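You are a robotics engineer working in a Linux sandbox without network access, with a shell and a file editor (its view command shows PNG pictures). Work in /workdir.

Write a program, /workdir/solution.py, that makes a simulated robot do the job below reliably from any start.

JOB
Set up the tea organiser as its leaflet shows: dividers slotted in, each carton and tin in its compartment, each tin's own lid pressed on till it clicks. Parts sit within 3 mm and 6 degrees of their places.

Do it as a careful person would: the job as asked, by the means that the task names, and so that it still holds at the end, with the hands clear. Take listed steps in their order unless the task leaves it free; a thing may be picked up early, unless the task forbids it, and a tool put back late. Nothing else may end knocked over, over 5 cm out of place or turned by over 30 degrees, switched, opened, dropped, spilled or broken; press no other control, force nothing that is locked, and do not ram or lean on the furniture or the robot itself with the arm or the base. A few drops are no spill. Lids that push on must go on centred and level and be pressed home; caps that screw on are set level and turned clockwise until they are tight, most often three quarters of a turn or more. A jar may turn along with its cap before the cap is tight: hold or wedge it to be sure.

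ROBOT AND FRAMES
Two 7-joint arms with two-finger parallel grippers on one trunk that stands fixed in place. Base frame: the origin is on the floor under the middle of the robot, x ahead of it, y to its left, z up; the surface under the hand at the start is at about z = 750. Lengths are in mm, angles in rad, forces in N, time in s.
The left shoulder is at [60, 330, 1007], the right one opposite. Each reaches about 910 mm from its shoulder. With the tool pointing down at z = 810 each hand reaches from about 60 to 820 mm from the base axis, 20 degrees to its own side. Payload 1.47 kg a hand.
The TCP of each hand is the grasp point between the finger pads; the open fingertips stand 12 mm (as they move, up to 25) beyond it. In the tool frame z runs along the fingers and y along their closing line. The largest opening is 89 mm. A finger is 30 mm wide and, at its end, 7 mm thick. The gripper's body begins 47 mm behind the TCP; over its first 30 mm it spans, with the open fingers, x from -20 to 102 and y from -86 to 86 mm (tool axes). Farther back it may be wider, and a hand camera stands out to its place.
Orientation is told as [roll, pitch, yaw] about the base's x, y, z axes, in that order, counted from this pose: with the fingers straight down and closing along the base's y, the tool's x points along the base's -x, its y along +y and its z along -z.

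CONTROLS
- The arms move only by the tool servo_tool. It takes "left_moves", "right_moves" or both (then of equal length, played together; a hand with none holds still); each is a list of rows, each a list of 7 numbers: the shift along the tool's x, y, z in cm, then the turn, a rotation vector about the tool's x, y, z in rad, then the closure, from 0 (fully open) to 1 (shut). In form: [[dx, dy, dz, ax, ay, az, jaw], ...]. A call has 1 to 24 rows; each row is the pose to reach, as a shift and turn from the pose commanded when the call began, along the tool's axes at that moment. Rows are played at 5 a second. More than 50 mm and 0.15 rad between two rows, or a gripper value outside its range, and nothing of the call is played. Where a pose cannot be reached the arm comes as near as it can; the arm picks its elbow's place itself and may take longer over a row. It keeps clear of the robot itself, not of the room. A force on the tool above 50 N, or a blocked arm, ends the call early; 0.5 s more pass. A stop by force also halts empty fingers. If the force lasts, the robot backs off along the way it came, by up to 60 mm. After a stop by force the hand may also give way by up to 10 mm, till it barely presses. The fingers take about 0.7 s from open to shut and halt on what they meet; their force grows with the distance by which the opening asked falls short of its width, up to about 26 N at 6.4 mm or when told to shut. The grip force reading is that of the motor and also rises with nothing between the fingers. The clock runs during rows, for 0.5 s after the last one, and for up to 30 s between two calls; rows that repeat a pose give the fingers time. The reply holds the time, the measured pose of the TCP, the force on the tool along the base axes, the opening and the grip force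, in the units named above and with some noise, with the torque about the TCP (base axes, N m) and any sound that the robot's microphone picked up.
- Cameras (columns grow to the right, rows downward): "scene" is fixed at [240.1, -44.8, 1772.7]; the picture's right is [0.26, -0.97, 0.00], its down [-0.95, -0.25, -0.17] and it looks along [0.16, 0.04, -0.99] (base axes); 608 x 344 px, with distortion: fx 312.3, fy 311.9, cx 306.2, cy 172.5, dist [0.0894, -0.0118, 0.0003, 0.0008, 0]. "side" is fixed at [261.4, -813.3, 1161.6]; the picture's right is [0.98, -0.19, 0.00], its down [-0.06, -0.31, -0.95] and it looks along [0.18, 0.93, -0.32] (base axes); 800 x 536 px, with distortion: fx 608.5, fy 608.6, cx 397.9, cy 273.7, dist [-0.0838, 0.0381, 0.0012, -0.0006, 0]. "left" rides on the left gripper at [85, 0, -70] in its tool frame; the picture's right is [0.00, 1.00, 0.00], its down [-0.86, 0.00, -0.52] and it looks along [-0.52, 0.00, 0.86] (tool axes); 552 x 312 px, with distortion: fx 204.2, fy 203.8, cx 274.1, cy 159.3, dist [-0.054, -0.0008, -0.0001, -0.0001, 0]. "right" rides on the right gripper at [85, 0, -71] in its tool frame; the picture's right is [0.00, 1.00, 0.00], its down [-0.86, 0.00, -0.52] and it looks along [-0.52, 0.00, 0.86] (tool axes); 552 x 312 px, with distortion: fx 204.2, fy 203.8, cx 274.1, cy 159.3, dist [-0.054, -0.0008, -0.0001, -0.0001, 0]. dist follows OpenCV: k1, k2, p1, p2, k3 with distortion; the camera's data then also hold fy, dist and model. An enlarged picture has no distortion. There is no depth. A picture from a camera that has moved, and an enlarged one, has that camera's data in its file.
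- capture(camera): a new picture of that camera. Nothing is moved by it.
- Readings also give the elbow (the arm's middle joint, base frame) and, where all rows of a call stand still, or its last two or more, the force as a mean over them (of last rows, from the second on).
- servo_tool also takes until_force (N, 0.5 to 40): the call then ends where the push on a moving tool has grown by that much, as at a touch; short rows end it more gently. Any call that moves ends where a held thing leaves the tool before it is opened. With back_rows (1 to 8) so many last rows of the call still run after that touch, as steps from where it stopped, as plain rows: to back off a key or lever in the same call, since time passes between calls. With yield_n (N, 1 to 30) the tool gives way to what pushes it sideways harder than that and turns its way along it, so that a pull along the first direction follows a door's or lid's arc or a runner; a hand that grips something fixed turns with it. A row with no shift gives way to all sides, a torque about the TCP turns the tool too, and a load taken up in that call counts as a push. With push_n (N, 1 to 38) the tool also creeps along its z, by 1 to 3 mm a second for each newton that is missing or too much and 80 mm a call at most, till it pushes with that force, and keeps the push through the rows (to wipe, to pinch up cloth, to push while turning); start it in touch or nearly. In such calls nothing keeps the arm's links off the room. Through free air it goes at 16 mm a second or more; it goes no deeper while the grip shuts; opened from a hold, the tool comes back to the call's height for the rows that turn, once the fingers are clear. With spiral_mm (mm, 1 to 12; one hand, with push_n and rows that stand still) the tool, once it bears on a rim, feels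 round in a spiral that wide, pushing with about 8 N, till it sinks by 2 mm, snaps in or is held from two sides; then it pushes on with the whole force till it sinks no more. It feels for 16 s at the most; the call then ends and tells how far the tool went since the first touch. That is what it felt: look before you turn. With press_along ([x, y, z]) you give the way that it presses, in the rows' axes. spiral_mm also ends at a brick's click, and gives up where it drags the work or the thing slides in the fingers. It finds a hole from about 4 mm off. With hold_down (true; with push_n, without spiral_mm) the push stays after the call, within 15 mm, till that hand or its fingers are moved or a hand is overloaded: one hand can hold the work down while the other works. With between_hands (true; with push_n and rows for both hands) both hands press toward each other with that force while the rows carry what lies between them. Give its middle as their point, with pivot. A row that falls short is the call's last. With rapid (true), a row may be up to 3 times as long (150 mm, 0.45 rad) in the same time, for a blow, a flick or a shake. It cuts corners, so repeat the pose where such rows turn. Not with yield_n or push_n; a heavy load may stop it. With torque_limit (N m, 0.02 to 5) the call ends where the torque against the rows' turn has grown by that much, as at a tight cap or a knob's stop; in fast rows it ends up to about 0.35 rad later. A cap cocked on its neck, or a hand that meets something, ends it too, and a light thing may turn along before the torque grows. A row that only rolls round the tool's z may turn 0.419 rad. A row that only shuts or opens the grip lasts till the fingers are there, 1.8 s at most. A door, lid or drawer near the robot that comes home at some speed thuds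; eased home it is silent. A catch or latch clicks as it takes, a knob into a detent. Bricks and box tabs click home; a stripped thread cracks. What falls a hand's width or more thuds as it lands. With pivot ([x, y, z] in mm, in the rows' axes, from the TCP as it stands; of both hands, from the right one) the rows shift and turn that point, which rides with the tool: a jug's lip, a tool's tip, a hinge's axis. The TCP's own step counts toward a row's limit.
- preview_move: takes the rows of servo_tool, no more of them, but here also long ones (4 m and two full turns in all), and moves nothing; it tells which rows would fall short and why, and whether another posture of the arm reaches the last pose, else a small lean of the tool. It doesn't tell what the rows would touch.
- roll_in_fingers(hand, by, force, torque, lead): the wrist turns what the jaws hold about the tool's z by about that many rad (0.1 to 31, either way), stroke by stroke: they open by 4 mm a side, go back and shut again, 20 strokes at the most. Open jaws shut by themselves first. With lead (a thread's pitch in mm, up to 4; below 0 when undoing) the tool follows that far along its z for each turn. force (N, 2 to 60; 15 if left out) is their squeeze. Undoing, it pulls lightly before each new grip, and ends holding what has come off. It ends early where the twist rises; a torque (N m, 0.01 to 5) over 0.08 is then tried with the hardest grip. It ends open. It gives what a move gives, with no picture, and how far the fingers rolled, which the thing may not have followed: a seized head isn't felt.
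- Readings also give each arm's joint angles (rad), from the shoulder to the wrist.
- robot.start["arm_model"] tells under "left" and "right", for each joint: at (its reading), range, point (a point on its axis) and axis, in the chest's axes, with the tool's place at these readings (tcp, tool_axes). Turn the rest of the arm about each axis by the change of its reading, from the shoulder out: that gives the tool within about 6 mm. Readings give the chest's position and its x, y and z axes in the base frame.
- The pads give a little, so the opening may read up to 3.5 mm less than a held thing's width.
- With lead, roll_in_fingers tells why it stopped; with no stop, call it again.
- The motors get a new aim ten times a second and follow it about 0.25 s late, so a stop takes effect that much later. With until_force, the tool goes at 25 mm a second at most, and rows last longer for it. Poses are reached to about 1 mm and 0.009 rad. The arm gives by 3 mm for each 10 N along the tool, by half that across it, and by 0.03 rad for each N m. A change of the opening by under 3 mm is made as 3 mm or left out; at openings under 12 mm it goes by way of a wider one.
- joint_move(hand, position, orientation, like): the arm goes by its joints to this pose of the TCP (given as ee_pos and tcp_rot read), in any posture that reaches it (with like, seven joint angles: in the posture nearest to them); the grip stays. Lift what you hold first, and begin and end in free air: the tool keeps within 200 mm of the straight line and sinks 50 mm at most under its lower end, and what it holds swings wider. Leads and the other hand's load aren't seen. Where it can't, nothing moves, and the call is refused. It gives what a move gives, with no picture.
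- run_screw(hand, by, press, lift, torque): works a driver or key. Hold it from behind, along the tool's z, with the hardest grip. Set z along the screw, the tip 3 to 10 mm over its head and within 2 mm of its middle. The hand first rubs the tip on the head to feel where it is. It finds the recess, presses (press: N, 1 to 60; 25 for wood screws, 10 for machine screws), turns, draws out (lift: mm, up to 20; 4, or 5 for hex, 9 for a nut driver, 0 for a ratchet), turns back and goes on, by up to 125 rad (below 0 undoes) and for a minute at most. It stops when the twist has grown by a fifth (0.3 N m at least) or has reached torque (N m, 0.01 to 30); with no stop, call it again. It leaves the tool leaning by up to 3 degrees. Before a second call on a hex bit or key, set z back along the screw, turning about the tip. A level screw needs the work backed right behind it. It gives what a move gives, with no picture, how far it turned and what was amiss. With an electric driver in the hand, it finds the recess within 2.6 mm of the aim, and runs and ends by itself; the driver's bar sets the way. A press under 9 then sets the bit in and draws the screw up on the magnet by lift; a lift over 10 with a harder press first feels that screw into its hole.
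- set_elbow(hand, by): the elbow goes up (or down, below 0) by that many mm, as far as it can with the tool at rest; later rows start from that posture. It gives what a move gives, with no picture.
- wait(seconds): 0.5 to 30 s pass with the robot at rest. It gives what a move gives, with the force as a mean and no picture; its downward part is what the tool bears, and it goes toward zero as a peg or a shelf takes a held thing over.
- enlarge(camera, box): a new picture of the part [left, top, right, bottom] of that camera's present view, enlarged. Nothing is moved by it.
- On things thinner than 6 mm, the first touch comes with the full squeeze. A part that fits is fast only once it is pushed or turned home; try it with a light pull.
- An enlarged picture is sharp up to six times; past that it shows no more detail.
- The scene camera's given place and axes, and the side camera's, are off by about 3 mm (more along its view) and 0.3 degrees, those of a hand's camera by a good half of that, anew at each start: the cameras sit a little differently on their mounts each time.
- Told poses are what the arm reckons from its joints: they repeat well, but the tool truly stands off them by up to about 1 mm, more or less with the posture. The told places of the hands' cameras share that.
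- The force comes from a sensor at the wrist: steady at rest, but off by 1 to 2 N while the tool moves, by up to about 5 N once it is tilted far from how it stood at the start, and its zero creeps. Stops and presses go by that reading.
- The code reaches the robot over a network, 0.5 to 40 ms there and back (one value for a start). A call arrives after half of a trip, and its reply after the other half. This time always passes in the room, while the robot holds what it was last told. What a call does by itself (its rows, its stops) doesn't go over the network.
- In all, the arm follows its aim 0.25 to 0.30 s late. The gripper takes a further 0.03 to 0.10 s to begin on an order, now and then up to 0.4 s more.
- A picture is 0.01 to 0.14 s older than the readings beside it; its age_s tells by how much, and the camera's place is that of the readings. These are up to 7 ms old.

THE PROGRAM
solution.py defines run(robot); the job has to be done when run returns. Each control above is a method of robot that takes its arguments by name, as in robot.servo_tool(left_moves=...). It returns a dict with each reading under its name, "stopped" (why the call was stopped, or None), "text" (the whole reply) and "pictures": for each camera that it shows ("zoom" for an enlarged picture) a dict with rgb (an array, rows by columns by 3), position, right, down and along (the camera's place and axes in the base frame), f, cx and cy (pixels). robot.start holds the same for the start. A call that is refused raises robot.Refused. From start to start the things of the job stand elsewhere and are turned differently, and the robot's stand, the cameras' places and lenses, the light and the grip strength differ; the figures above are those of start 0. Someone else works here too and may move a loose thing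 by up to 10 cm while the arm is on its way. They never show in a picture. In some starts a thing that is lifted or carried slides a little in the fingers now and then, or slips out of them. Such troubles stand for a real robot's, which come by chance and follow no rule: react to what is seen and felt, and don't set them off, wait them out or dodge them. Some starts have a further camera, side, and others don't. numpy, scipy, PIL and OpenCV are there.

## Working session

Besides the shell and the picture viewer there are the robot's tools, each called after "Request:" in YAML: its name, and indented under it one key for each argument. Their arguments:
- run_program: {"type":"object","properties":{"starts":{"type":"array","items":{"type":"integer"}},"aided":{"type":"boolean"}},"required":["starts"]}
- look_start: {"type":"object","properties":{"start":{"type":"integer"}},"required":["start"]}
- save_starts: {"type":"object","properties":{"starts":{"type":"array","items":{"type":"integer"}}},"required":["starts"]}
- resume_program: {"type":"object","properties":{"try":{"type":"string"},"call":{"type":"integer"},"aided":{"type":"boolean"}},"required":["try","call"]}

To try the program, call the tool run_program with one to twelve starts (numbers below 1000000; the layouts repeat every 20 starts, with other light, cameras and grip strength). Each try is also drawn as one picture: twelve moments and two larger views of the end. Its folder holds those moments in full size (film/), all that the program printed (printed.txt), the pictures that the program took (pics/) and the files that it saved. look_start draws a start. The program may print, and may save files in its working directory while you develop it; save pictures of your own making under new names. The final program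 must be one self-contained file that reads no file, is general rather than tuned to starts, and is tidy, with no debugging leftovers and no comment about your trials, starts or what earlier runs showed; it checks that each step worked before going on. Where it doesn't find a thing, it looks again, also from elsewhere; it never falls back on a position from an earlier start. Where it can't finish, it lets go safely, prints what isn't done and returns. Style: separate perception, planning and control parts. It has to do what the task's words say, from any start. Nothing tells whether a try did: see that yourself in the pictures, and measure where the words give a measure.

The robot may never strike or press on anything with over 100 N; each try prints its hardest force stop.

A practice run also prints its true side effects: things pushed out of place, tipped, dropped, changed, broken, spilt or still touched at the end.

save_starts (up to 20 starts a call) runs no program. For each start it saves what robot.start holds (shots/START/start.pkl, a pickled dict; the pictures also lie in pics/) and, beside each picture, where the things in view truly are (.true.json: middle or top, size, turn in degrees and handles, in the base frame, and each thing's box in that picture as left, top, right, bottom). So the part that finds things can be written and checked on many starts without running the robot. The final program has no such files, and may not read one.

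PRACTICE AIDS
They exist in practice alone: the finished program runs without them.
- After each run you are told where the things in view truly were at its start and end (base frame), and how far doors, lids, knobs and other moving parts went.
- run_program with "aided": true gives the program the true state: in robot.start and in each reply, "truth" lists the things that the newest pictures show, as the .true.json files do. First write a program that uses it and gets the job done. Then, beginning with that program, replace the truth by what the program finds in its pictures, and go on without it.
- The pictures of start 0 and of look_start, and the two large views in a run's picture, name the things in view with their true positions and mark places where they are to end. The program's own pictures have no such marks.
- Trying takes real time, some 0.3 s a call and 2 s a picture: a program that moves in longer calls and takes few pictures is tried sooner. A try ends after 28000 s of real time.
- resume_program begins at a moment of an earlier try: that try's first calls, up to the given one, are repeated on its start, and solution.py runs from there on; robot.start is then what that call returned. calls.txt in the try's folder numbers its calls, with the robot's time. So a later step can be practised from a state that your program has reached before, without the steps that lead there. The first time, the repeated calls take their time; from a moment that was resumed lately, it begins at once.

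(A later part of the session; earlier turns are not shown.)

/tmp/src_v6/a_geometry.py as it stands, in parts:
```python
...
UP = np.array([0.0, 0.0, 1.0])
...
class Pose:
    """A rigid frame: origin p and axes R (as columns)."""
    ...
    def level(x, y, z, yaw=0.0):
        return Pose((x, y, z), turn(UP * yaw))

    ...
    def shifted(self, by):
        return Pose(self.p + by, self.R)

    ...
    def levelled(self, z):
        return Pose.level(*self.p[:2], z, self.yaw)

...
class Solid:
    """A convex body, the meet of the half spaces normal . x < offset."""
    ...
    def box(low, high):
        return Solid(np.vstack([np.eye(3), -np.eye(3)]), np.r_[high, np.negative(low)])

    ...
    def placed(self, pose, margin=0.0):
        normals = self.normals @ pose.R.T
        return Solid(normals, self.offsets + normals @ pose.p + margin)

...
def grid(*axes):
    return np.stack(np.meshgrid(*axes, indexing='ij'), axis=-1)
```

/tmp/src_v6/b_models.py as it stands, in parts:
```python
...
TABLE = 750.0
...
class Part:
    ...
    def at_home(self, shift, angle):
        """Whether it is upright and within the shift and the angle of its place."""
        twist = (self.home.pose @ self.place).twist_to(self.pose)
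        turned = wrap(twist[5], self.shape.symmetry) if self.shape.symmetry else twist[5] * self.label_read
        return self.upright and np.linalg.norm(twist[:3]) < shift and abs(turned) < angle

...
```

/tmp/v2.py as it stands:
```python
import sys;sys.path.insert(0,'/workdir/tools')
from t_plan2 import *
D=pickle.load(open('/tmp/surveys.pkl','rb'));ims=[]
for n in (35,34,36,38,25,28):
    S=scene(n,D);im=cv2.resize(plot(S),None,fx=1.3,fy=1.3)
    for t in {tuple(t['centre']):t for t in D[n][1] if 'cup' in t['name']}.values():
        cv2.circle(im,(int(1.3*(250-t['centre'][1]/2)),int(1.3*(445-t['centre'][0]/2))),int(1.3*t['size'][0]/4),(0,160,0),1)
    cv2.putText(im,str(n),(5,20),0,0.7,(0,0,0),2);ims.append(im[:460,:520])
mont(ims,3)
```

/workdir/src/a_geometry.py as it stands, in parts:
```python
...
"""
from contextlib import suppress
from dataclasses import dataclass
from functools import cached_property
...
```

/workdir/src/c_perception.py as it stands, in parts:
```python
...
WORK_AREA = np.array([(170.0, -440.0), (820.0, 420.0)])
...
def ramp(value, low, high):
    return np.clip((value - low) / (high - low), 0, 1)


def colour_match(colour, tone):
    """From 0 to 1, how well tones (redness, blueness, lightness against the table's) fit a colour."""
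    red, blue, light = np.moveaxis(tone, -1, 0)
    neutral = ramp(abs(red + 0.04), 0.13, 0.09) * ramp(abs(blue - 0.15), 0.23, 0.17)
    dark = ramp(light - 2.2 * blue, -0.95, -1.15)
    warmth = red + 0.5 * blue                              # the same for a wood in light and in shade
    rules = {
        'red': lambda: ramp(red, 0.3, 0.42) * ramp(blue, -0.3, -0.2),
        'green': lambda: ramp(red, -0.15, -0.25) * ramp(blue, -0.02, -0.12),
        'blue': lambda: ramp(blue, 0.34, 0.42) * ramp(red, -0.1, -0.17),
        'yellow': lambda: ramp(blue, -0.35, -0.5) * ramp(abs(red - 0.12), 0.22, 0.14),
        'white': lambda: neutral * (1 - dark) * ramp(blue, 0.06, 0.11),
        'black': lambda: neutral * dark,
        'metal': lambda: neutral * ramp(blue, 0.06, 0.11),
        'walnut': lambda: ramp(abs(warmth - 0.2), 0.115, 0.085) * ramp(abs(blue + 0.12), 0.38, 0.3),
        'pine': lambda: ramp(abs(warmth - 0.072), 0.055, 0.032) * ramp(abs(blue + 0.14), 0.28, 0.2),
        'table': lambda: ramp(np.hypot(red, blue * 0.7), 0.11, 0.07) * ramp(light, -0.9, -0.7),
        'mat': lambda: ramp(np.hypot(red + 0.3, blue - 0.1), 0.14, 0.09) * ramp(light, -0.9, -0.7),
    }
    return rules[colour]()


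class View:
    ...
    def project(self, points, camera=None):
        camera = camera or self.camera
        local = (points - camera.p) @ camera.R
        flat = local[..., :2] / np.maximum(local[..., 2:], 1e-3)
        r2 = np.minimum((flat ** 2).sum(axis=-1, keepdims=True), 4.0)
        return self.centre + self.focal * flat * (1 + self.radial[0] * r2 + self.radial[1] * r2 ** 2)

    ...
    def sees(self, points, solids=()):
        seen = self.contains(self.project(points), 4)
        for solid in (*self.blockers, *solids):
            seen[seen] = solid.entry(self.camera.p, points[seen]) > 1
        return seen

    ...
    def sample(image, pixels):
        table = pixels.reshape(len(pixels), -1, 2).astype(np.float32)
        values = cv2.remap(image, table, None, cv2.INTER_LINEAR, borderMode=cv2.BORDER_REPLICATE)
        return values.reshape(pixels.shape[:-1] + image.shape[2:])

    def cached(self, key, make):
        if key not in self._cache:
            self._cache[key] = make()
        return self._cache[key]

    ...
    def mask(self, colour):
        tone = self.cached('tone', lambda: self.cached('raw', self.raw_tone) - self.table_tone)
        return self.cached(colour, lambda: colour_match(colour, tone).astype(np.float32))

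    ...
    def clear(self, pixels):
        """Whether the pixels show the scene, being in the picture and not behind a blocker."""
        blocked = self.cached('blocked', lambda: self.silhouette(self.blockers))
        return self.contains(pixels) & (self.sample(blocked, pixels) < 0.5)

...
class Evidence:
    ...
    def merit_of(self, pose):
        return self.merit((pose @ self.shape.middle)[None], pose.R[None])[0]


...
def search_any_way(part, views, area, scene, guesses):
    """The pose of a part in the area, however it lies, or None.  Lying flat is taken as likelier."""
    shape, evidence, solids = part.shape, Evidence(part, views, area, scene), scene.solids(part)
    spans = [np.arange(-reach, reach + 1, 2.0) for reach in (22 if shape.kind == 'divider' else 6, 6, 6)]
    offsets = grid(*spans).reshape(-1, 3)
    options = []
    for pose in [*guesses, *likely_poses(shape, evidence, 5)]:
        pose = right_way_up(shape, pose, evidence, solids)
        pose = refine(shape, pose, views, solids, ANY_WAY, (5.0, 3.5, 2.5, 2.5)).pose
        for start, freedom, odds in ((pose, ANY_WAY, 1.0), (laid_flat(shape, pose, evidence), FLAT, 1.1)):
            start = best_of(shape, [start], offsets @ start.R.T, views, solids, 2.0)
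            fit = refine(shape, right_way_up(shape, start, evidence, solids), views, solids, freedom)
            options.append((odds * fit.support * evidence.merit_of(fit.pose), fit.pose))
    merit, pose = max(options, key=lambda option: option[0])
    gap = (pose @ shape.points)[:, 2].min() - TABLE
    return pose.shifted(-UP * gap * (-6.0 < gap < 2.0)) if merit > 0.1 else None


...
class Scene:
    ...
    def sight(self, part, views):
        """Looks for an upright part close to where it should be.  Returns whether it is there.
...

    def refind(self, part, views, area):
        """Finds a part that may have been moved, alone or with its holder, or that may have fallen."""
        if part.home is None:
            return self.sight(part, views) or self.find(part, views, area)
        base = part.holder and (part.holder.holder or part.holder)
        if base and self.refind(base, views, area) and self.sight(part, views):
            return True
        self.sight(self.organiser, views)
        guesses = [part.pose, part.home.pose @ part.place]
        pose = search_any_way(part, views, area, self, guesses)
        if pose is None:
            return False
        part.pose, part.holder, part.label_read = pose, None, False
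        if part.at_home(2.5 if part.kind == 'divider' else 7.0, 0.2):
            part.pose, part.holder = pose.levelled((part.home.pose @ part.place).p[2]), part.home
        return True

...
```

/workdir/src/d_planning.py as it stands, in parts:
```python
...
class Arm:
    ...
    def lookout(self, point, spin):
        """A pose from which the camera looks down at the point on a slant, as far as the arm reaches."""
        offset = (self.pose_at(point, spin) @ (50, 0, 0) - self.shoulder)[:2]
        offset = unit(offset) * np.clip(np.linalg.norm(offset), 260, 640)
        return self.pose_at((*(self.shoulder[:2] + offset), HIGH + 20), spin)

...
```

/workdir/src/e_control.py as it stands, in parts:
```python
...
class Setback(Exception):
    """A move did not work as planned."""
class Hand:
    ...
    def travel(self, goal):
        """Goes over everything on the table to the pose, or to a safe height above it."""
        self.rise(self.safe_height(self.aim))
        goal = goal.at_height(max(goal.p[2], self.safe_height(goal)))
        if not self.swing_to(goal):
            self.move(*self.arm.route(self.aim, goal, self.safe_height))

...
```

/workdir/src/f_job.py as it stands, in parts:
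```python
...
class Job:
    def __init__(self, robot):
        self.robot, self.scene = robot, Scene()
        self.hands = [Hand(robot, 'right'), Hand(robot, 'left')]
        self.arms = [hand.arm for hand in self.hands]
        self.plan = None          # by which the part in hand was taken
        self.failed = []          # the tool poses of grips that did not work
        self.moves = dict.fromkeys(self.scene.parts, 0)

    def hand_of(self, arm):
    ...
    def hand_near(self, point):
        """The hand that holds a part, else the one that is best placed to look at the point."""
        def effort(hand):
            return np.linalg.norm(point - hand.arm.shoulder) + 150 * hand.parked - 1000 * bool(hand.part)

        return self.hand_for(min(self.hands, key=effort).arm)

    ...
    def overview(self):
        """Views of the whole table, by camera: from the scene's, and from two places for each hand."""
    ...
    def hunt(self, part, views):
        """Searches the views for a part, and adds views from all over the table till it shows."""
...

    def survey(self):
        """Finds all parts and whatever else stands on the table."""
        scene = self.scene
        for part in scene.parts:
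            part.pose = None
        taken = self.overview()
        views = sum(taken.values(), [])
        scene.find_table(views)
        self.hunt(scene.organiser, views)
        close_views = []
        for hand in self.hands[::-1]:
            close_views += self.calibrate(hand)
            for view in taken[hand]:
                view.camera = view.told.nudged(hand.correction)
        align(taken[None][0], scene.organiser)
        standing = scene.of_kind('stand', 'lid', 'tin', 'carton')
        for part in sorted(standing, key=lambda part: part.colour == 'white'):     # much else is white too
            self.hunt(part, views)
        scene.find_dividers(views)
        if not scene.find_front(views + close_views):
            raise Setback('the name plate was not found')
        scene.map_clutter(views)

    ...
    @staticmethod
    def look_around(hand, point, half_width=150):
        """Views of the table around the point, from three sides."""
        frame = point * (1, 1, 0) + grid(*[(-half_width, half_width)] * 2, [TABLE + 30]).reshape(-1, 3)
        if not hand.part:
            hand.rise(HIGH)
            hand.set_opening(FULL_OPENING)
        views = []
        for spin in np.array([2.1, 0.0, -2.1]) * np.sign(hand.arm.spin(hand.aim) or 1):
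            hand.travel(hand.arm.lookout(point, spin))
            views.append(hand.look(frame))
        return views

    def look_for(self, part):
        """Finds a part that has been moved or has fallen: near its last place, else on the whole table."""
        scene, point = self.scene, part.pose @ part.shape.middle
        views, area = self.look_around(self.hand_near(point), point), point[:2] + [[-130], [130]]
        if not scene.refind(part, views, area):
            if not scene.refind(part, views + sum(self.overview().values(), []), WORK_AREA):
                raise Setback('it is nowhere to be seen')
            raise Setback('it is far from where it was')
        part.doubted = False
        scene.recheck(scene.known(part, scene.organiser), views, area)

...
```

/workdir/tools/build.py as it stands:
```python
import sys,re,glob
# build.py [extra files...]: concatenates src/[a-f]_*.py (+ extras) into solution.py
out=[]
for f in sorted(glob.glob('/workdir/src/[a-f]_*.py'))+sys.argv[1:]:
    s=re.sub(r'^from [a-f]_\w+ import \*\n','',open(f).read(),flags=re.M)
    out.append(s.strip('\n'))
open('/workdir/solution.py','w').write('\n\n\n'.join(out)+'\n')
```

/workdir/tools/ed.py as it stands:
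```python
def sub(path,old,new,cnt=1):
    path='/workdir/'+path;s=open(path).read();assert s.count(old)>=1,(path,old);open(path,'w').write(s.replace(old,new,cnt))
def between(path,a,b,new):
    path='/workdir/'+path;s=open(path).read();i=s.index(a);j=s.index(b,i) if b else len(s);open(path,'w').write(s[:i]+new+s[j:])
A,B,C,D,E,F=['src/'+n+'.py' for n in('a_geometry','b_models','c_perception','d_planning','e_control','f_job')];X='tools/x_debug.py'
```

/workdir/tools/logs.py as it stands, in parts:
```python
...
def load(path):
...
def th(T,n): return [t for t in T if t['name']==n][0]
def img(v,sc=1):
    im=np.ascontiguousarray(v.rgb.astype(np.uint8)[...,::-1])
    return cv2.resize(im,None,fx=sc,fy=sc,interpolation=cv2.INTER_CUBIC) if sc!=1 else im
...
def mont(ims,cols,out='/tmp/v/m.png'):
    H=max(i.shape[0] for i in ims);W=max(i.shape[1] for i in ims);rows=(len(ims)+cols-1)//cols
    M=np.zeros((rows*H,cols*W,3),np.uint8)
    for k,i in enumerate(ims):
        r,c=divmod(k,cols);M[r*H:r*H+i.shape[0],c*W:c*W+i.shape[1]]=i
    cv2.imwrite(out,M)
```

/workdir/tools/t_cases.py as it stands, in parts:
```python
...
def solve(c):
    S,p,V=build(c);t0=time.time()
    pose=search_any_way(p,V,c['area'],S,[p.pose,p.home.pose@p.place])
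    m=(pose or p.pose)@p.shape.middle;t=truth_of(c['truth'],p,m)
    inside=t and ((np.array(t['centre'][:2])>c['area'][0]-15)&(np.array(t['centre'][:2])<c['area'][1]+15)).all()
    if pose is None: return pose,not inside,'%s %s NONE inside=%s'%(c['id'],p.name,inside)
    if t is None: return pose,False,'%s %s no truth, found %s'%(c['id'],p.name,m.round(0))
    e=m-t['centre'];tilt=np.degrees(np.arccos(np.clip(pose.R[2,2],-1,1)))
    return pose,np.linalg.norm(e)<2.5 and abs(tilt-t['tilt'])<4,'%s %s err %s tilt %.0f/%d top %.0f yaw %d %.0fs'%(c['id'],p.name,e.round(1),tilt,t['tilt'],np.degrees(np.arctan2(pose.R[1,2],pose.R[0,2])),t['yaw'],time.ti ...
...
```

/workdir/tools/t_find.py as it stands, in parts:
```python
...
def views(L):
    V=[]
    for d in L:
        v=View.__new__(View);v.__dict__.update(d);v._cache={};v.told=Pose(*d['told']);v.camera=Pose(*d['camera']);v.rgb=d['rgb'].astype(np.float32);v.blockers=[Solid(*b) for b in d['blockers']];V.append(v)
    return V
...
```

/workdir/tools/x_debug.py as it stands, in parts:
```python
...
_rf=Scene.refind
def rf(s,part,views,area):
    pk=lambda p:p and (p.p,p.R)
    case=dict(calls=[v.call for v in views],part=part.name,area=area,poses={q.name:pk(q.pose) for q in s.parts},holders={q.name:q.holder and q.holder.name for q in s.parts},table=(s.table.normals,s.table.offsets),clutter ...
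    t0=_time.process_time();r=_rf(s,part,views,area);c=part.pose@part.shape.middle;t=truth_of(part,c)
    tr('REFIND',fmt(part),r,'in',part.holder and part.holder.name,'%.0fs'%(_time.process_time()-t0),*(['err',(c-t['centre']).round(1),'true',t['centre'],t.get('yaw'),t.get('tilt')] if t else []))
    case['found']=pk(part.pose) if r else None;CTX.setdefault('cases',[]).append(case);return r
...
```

View /tmp/v/m.png

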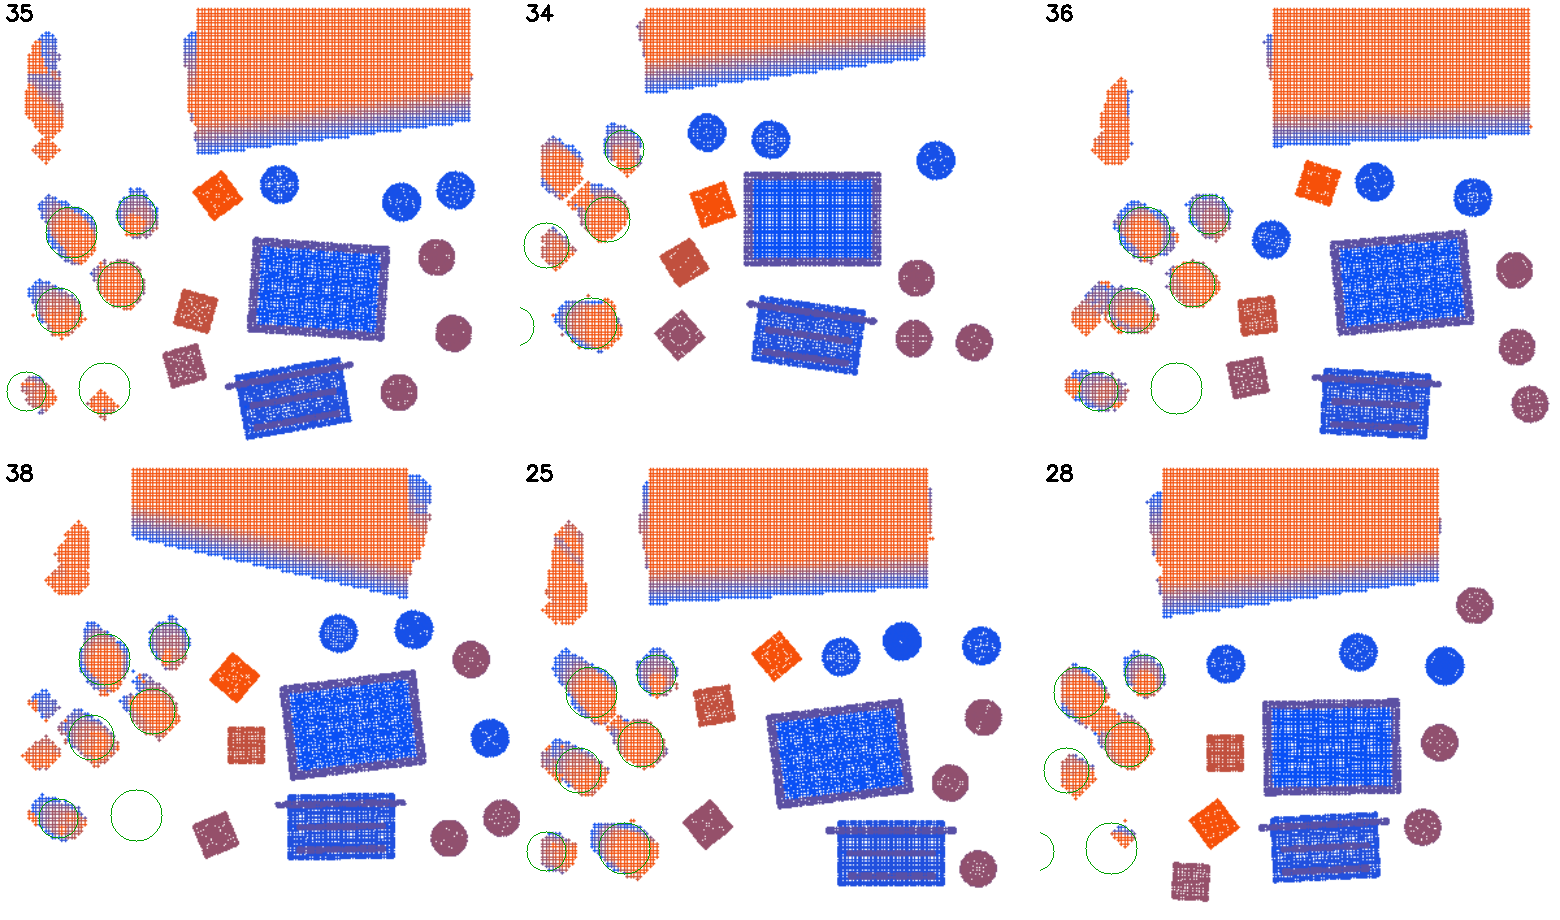

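```bash
cd /workdir && cat > /tmp/v3.py <<'E'
import sys;sys.path.insert(0,'/workdir/tools')
from t_find import *
D=pickle.load(open('/tmp/surveys.pkl','rb'));ims=[]
for n in (36,38,35):
    L,T=D[n];V=views(L)
    t=min([t for t in T if 'large paper cup' in t['name']],key=lambda t:t['centre'][0]+0.5*t['centre'][1]);c=np.array(t['centre'],float)
    rows=[[],[]]
    for v in V:
        px=v.project(c)
        M=np.float32([[2.2,0,110-2.2*px[0]],[0,2.2,110-2.2*px[1]]])
        a=img(v);m=cv2.cvtColor((np.maximum(v.mask('table'),v.mask('mat'))*255).astype(np.uint8),cv2.COLOR_GRAY2BGR)
        rows[0].append(cv2.warpAffine(a,M,(220,220)));rows[1].append(cv2.warpAffine(m,M,(220,220)))
        q=np.array([*c[:2],763.]);p=v.project(q[None])
        if v.clear(p)[0]: print(n,v.sample(v.cached('tone',None),p).round(2),v.sample(v.mask('table'),p).round(2))
    ims+=rows[0]+rows[1]
mont(ims,5)
E
python3 /tmp/v3.py
```

```text
36 [[-0.05  0.15 -0.4 ]] [0.06]
36 [[ 0.12 -0.8   0.17]] [0.]
36 [[-0.02  0.11 -0.51]] [0.78]
36 [[-0.04  0.09 -0.33]] [0.87]
36 [[-0.03  0.11 -0.78]] [0.39]
38 [[-0.07  0.2   0.27]] [0.]
38 [[-0.04  0.12 -0.21]] [0.39]
38 [[-0.03  0.08 -0.34]] [1.]
38 [[-0.03  0.12 -0.25]] [0.43]
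38 [[-0.04  0.14 -0.52]] [0.07]
35 [[-0.08  0.22  0.29]] [0.]
35 [[-0.03  0.12 -0.22]] [0.56]
35 [[-0.02  0.08 -0.14]] [1.]
35 [[-0.04  0.14 -0.42]] [0.08]
```

View /tmp/v/m.png

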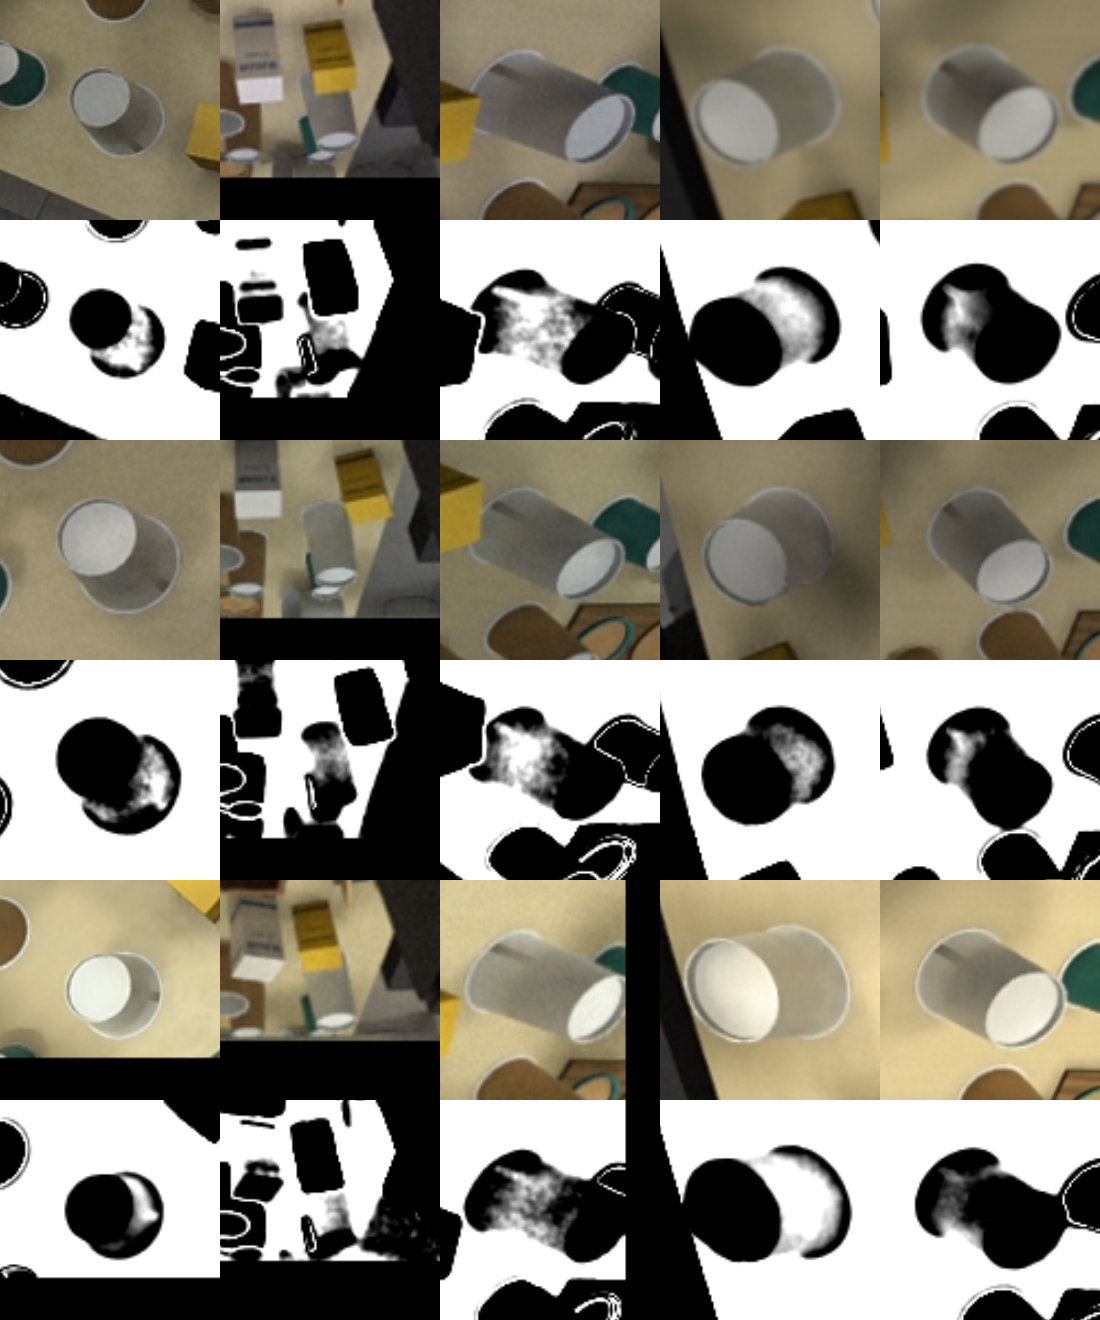

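```bash
cd /workdir && cat > /tmp/a3.py <<'E'
import sys;sys.path.insert(0,'/workdir/tools')
from t_find import *
D=pickle.load(open('/tmp/surveys.pkl','rb'));rows=[]
for n,(L,T) in sorted(D.items()):
    V=views(L);T=[t for t in {(t['name'],tuple(t['centre'])):t for t in T}.values() if 'foot_top_z' in t]
    solids=[Solid.box((-t['size'][0]/2-6,-t['size'][1]/2-6-35*('divider' in t['name']),0),(t['size'][0]/2+6,t['size'][1]/2+6+35*('divider' in t['name']),t['foot_top_z'][1]-745)).placed(Pose.level(*t['centre'][:2],750,np.radians(t['yaw']))) for t in T]
    o=th(T,'tea organiser')['centre'];G=grid(np.arange(o[0]-170,o[0]+150,5.),np.arange(o[1]-230,o[1]+230,5.),[750.]).reshape(-1,3)
    out=[]
    for v in V:
        v.mask('table');g=G[v.sees(G,solids)];px=v.project(g);t=v.sample(v.cached('tone',None),px);m=v.sample(v.mask('table'),px)
        t=t[m>0.5];out.append((np.percentile(t[:,1],99),(t[:,1]>0.05).mean(),(t[:,1]>0.07).mean()))
    rows.append((n,*np.max(out,axis=0)))
a=np.array(rows);print(a[np.argsort(-a[:,2])][:8]);print(np.median(a,axis=0))
E
python3 /tmp/a3.py
```

```text
[[33.     0.067  0.167  0.001]
 [29.     0.068  0.132  0.006]
 [ 6.     0.07   0.132  0.01 ]
 [32.     0.094  0.122  0.027]
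 [ 0.     0.067  0.118  0.005]
 [38.     0.065  0.106  0.003]
 [18.     0.068  0.102  0.008]
 [37.     0.073  0.087  0.015]]
[23.     0.06   0.035  0.001]
```

```bash
cd /workdir && cat > /tmp/e4.py <<'E'
import sys;sys.path.insert(0,'/workdir/tools')
from ed import *
sub(C,'''        'table': lambda: ramp(np.hypot(red, blue * 0.7), 0.11, 0.07) * ramp(light, -0.9, -0.7),
        'mat': lambda: ramp(np.hypot(red + 0.3, blue - 0.1), 0.14, 0.09) * ramp(light, -0.9, -0.7),
''','''        'table': lambda: ramp(np.hypot(red, blue * 0.7), 0.11, 0.07) * ramp(blue, 0.095, 0.06) * lit,
        'mat': lambda: ramp(np.hypot(red + 0.3, blue - 0.1), 0.14, 0.09) * lit,
''')
sub(C,'''    dark = ramp(light - 2.2 * blue, -0.95, -1.15)
''','''    dark, lit = ramp(light - 2.2 * blue, -0.95, -1.15), ramp(light, -0.9, -0.7)
''')
sub(C,'''    """The pose of a part in the area, however it lies, or None.  Lying flat is taken as likelier."""''',
'''    """The best fit of a part in the area, however it lies, or None.  Lying flat is taken as likelier."""''')
sub(C,'''            options.append((odds * fit.support * evidence.merit_of(fit.pose), fit.pose))
    merit, pose = max(options, key=lambda option: option[0])
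    gap = (pose @ shape.points)[:, 2].min() - TABLE
    return pose.shifted(-UP * gap * (-6.0 < gap < 2.0)) if merit > 0.1 else None
''','''            options.append((odds * fit.support * evidence.merit_of(fit.pose), fit))
    merit, fit = max(options, key=lambda option: option[0])
    gap = (fit.pose @ shape.points)[:, 2].min() - TABLE
    fit.pose = fit.pose.shifted(-UP * gap * (-6.0 < gap < 2.0))
    return fit if merit > 0.1 else None
''')
sub(C,'''    def refind(self, part, views, area):
''','''    def refind(self, part, views, area, least_support=0.52):
''')
sub(C,'''        guesses = [part.pose, part.home.pose @ part.place]
        pose = search_any_way(part, views, area, self, guesses)
        if pose is None:
            return False
        part.pose, part.holder, part.label_read = pose, None, False
        if part.at_home(2.5 if part.kind == 'divider' else 7.0, 0.2):
            part.pose, part.holder = pose.levelled((part.home.pose @ part.place).p[2]), part.home
''','''        seat = part.home.pose @ part.place
        fit = search_any_way(part, views, area, self, [part.pose, seat])
        if fit is None or fit.support < least_support:
            return False
        part.pose, part.holder, part.label_read = fit.pose, None, False
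        if part.at_home(2.5 if part.kind == 'divider' else 7.0, 0.2):
            part.pose, part.holder = fit.pose.levelled(seat.p[2]), part.home
''')
sub(F,'''    def survey(self):
''','''    def confirm(self, part, views):
        """Searches on till a look from close by bears out where the part was found."""
        for _ in range(3):
            close_views = self.look_around(self.hand_near(part.pose.p), part.pose.p)
            if self.scene.sight(part, close_views):
                return
            views += close_views
            self.hunt(part, views)
        raise Setback(f'the {part.name} was not found')

    def survey(self):
''')
sub(F,'''        for part in sorted(standing, key=lambda part: part.colour == 'white'):     # much else is white too
            self.hunt(part, views)
''','''        for part in sorted(standing, key=lambda part: part.colour == 'white'):
            self.hunt(part, views)
            if part.colour == 'white':            # so is much else, such as cups and leaflets
                self.confirm(part, views)
''')
sub(F,'''    def look_around(hand, point, half_width=150):
        """Views of the table around the point, from three sides."""''','''    def look_around(hand, point, half_width=150, turned=0.0):
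        """Views of the table around the point, from three sides."""''')
sub(F,'''            hand.travel(hand.arm.lookout(point, spin))
''','''            hand.travel(hand.arm.lookout(point, spin + turned))
''')
sub(F,'''        """Finds a part that has been moved or has fallen: near its last place, else on the whole table."""
        scene, point = self.scene, part.pose @ part.shape.middle
        views, area = self.look_around(self.hand_near(point), point), point[:2] + [[-130], [130]]
        if not scene.refind(part, views, area):
            if not scene.refind(part, views + sum(self.overview().values(), []), WORK_AREA):
                raise Setback('it is nowhere to be seen')
            raise Setback('it is far from where it was')
''','''        """Finds a part that has been moved or has fallen near its last place, each time from other sides.
        If it is not there, views of the whole table tell where to look next."""
        scene, point = self.scene, part.pose @ part.shape.middle
        turned = (0.0, 0.6, -0.6)[self.searches[part] % 3]
        self.searches[part] += 1
        views, area = self.look_around(self.hand_near(point), point, 150, turned), point[:2] + [[-130], [130]]
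        if not scene.refind(part, views, area):
            scene.refind(part, views + sum(self.overview().values(), []), WORK_AREA, least_support=0.0)
            raise Setback('it was not found')
''')
sub(F,'''        self.moves = dict.fromkeys(self.scene.parts, 0)
''','''        self.moves, self.searches = Counter(), Counter()      # how many each part has taken
''')
sub(A,'''from contextlib import suppress
''','''from collections import Counter
from contextlib import suppress
''')
sub(X,'def rf(s,part,views,area):','def rf(s,part,views,area,**k):')
sub(X,'r=_rf(s,part,views,area);','r=_rf(s,part,views,area,**k);')
sub('tools/t_cases.py',"S,[p.pose,p.home.pose@p.place])\n","S,[p.pose,p.home.pose@p.place]);pose=pose and pose.pose\n")
E
python3 /tmp/e4.py && python3 /tmp/v2.py && python3 tools/t_plan2.py | grep -c NONE; cp /tmp/v/m.png /tmp/v/all.png; python3 /tmp/v2.py
```

```text
0
```

View /tmp/v/all.png

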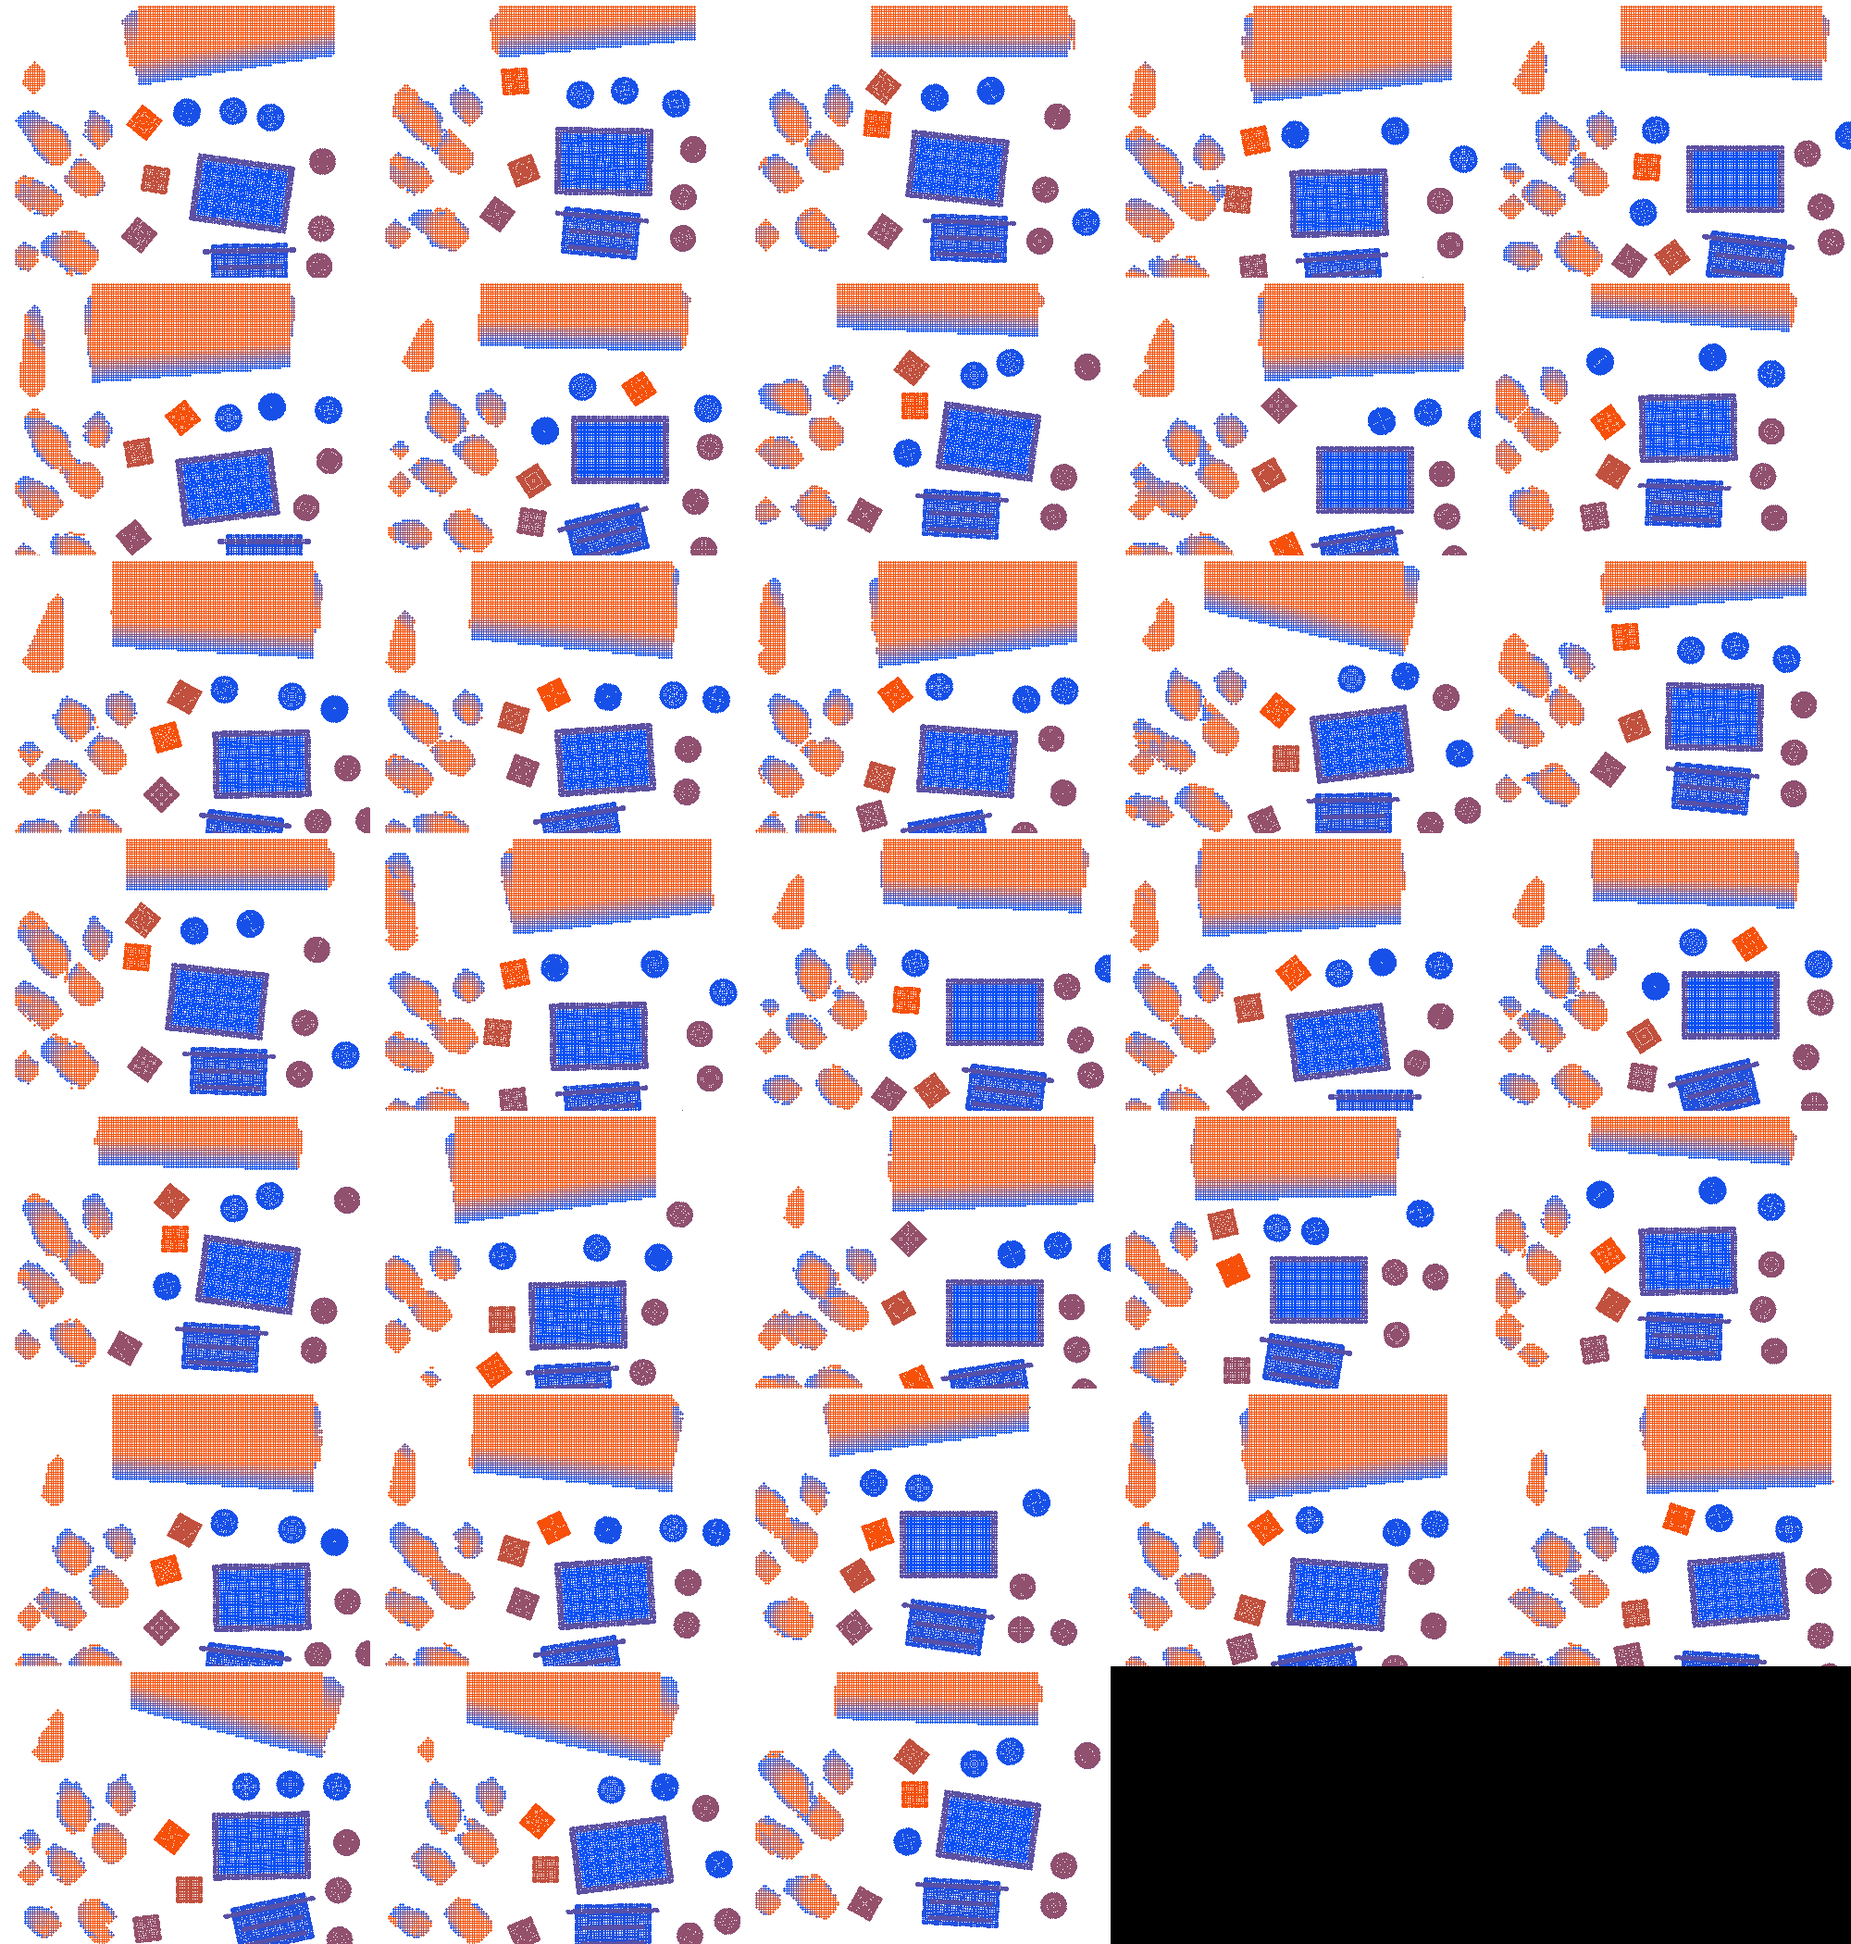

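```bash
cd /workdir && python3 tools/build.py tools/x_debug.py && (nohup nice python3 tools/t_cases.py -a > /tmp/cases_out2.txt 2>&1 &)
```

```text
(no output)
```

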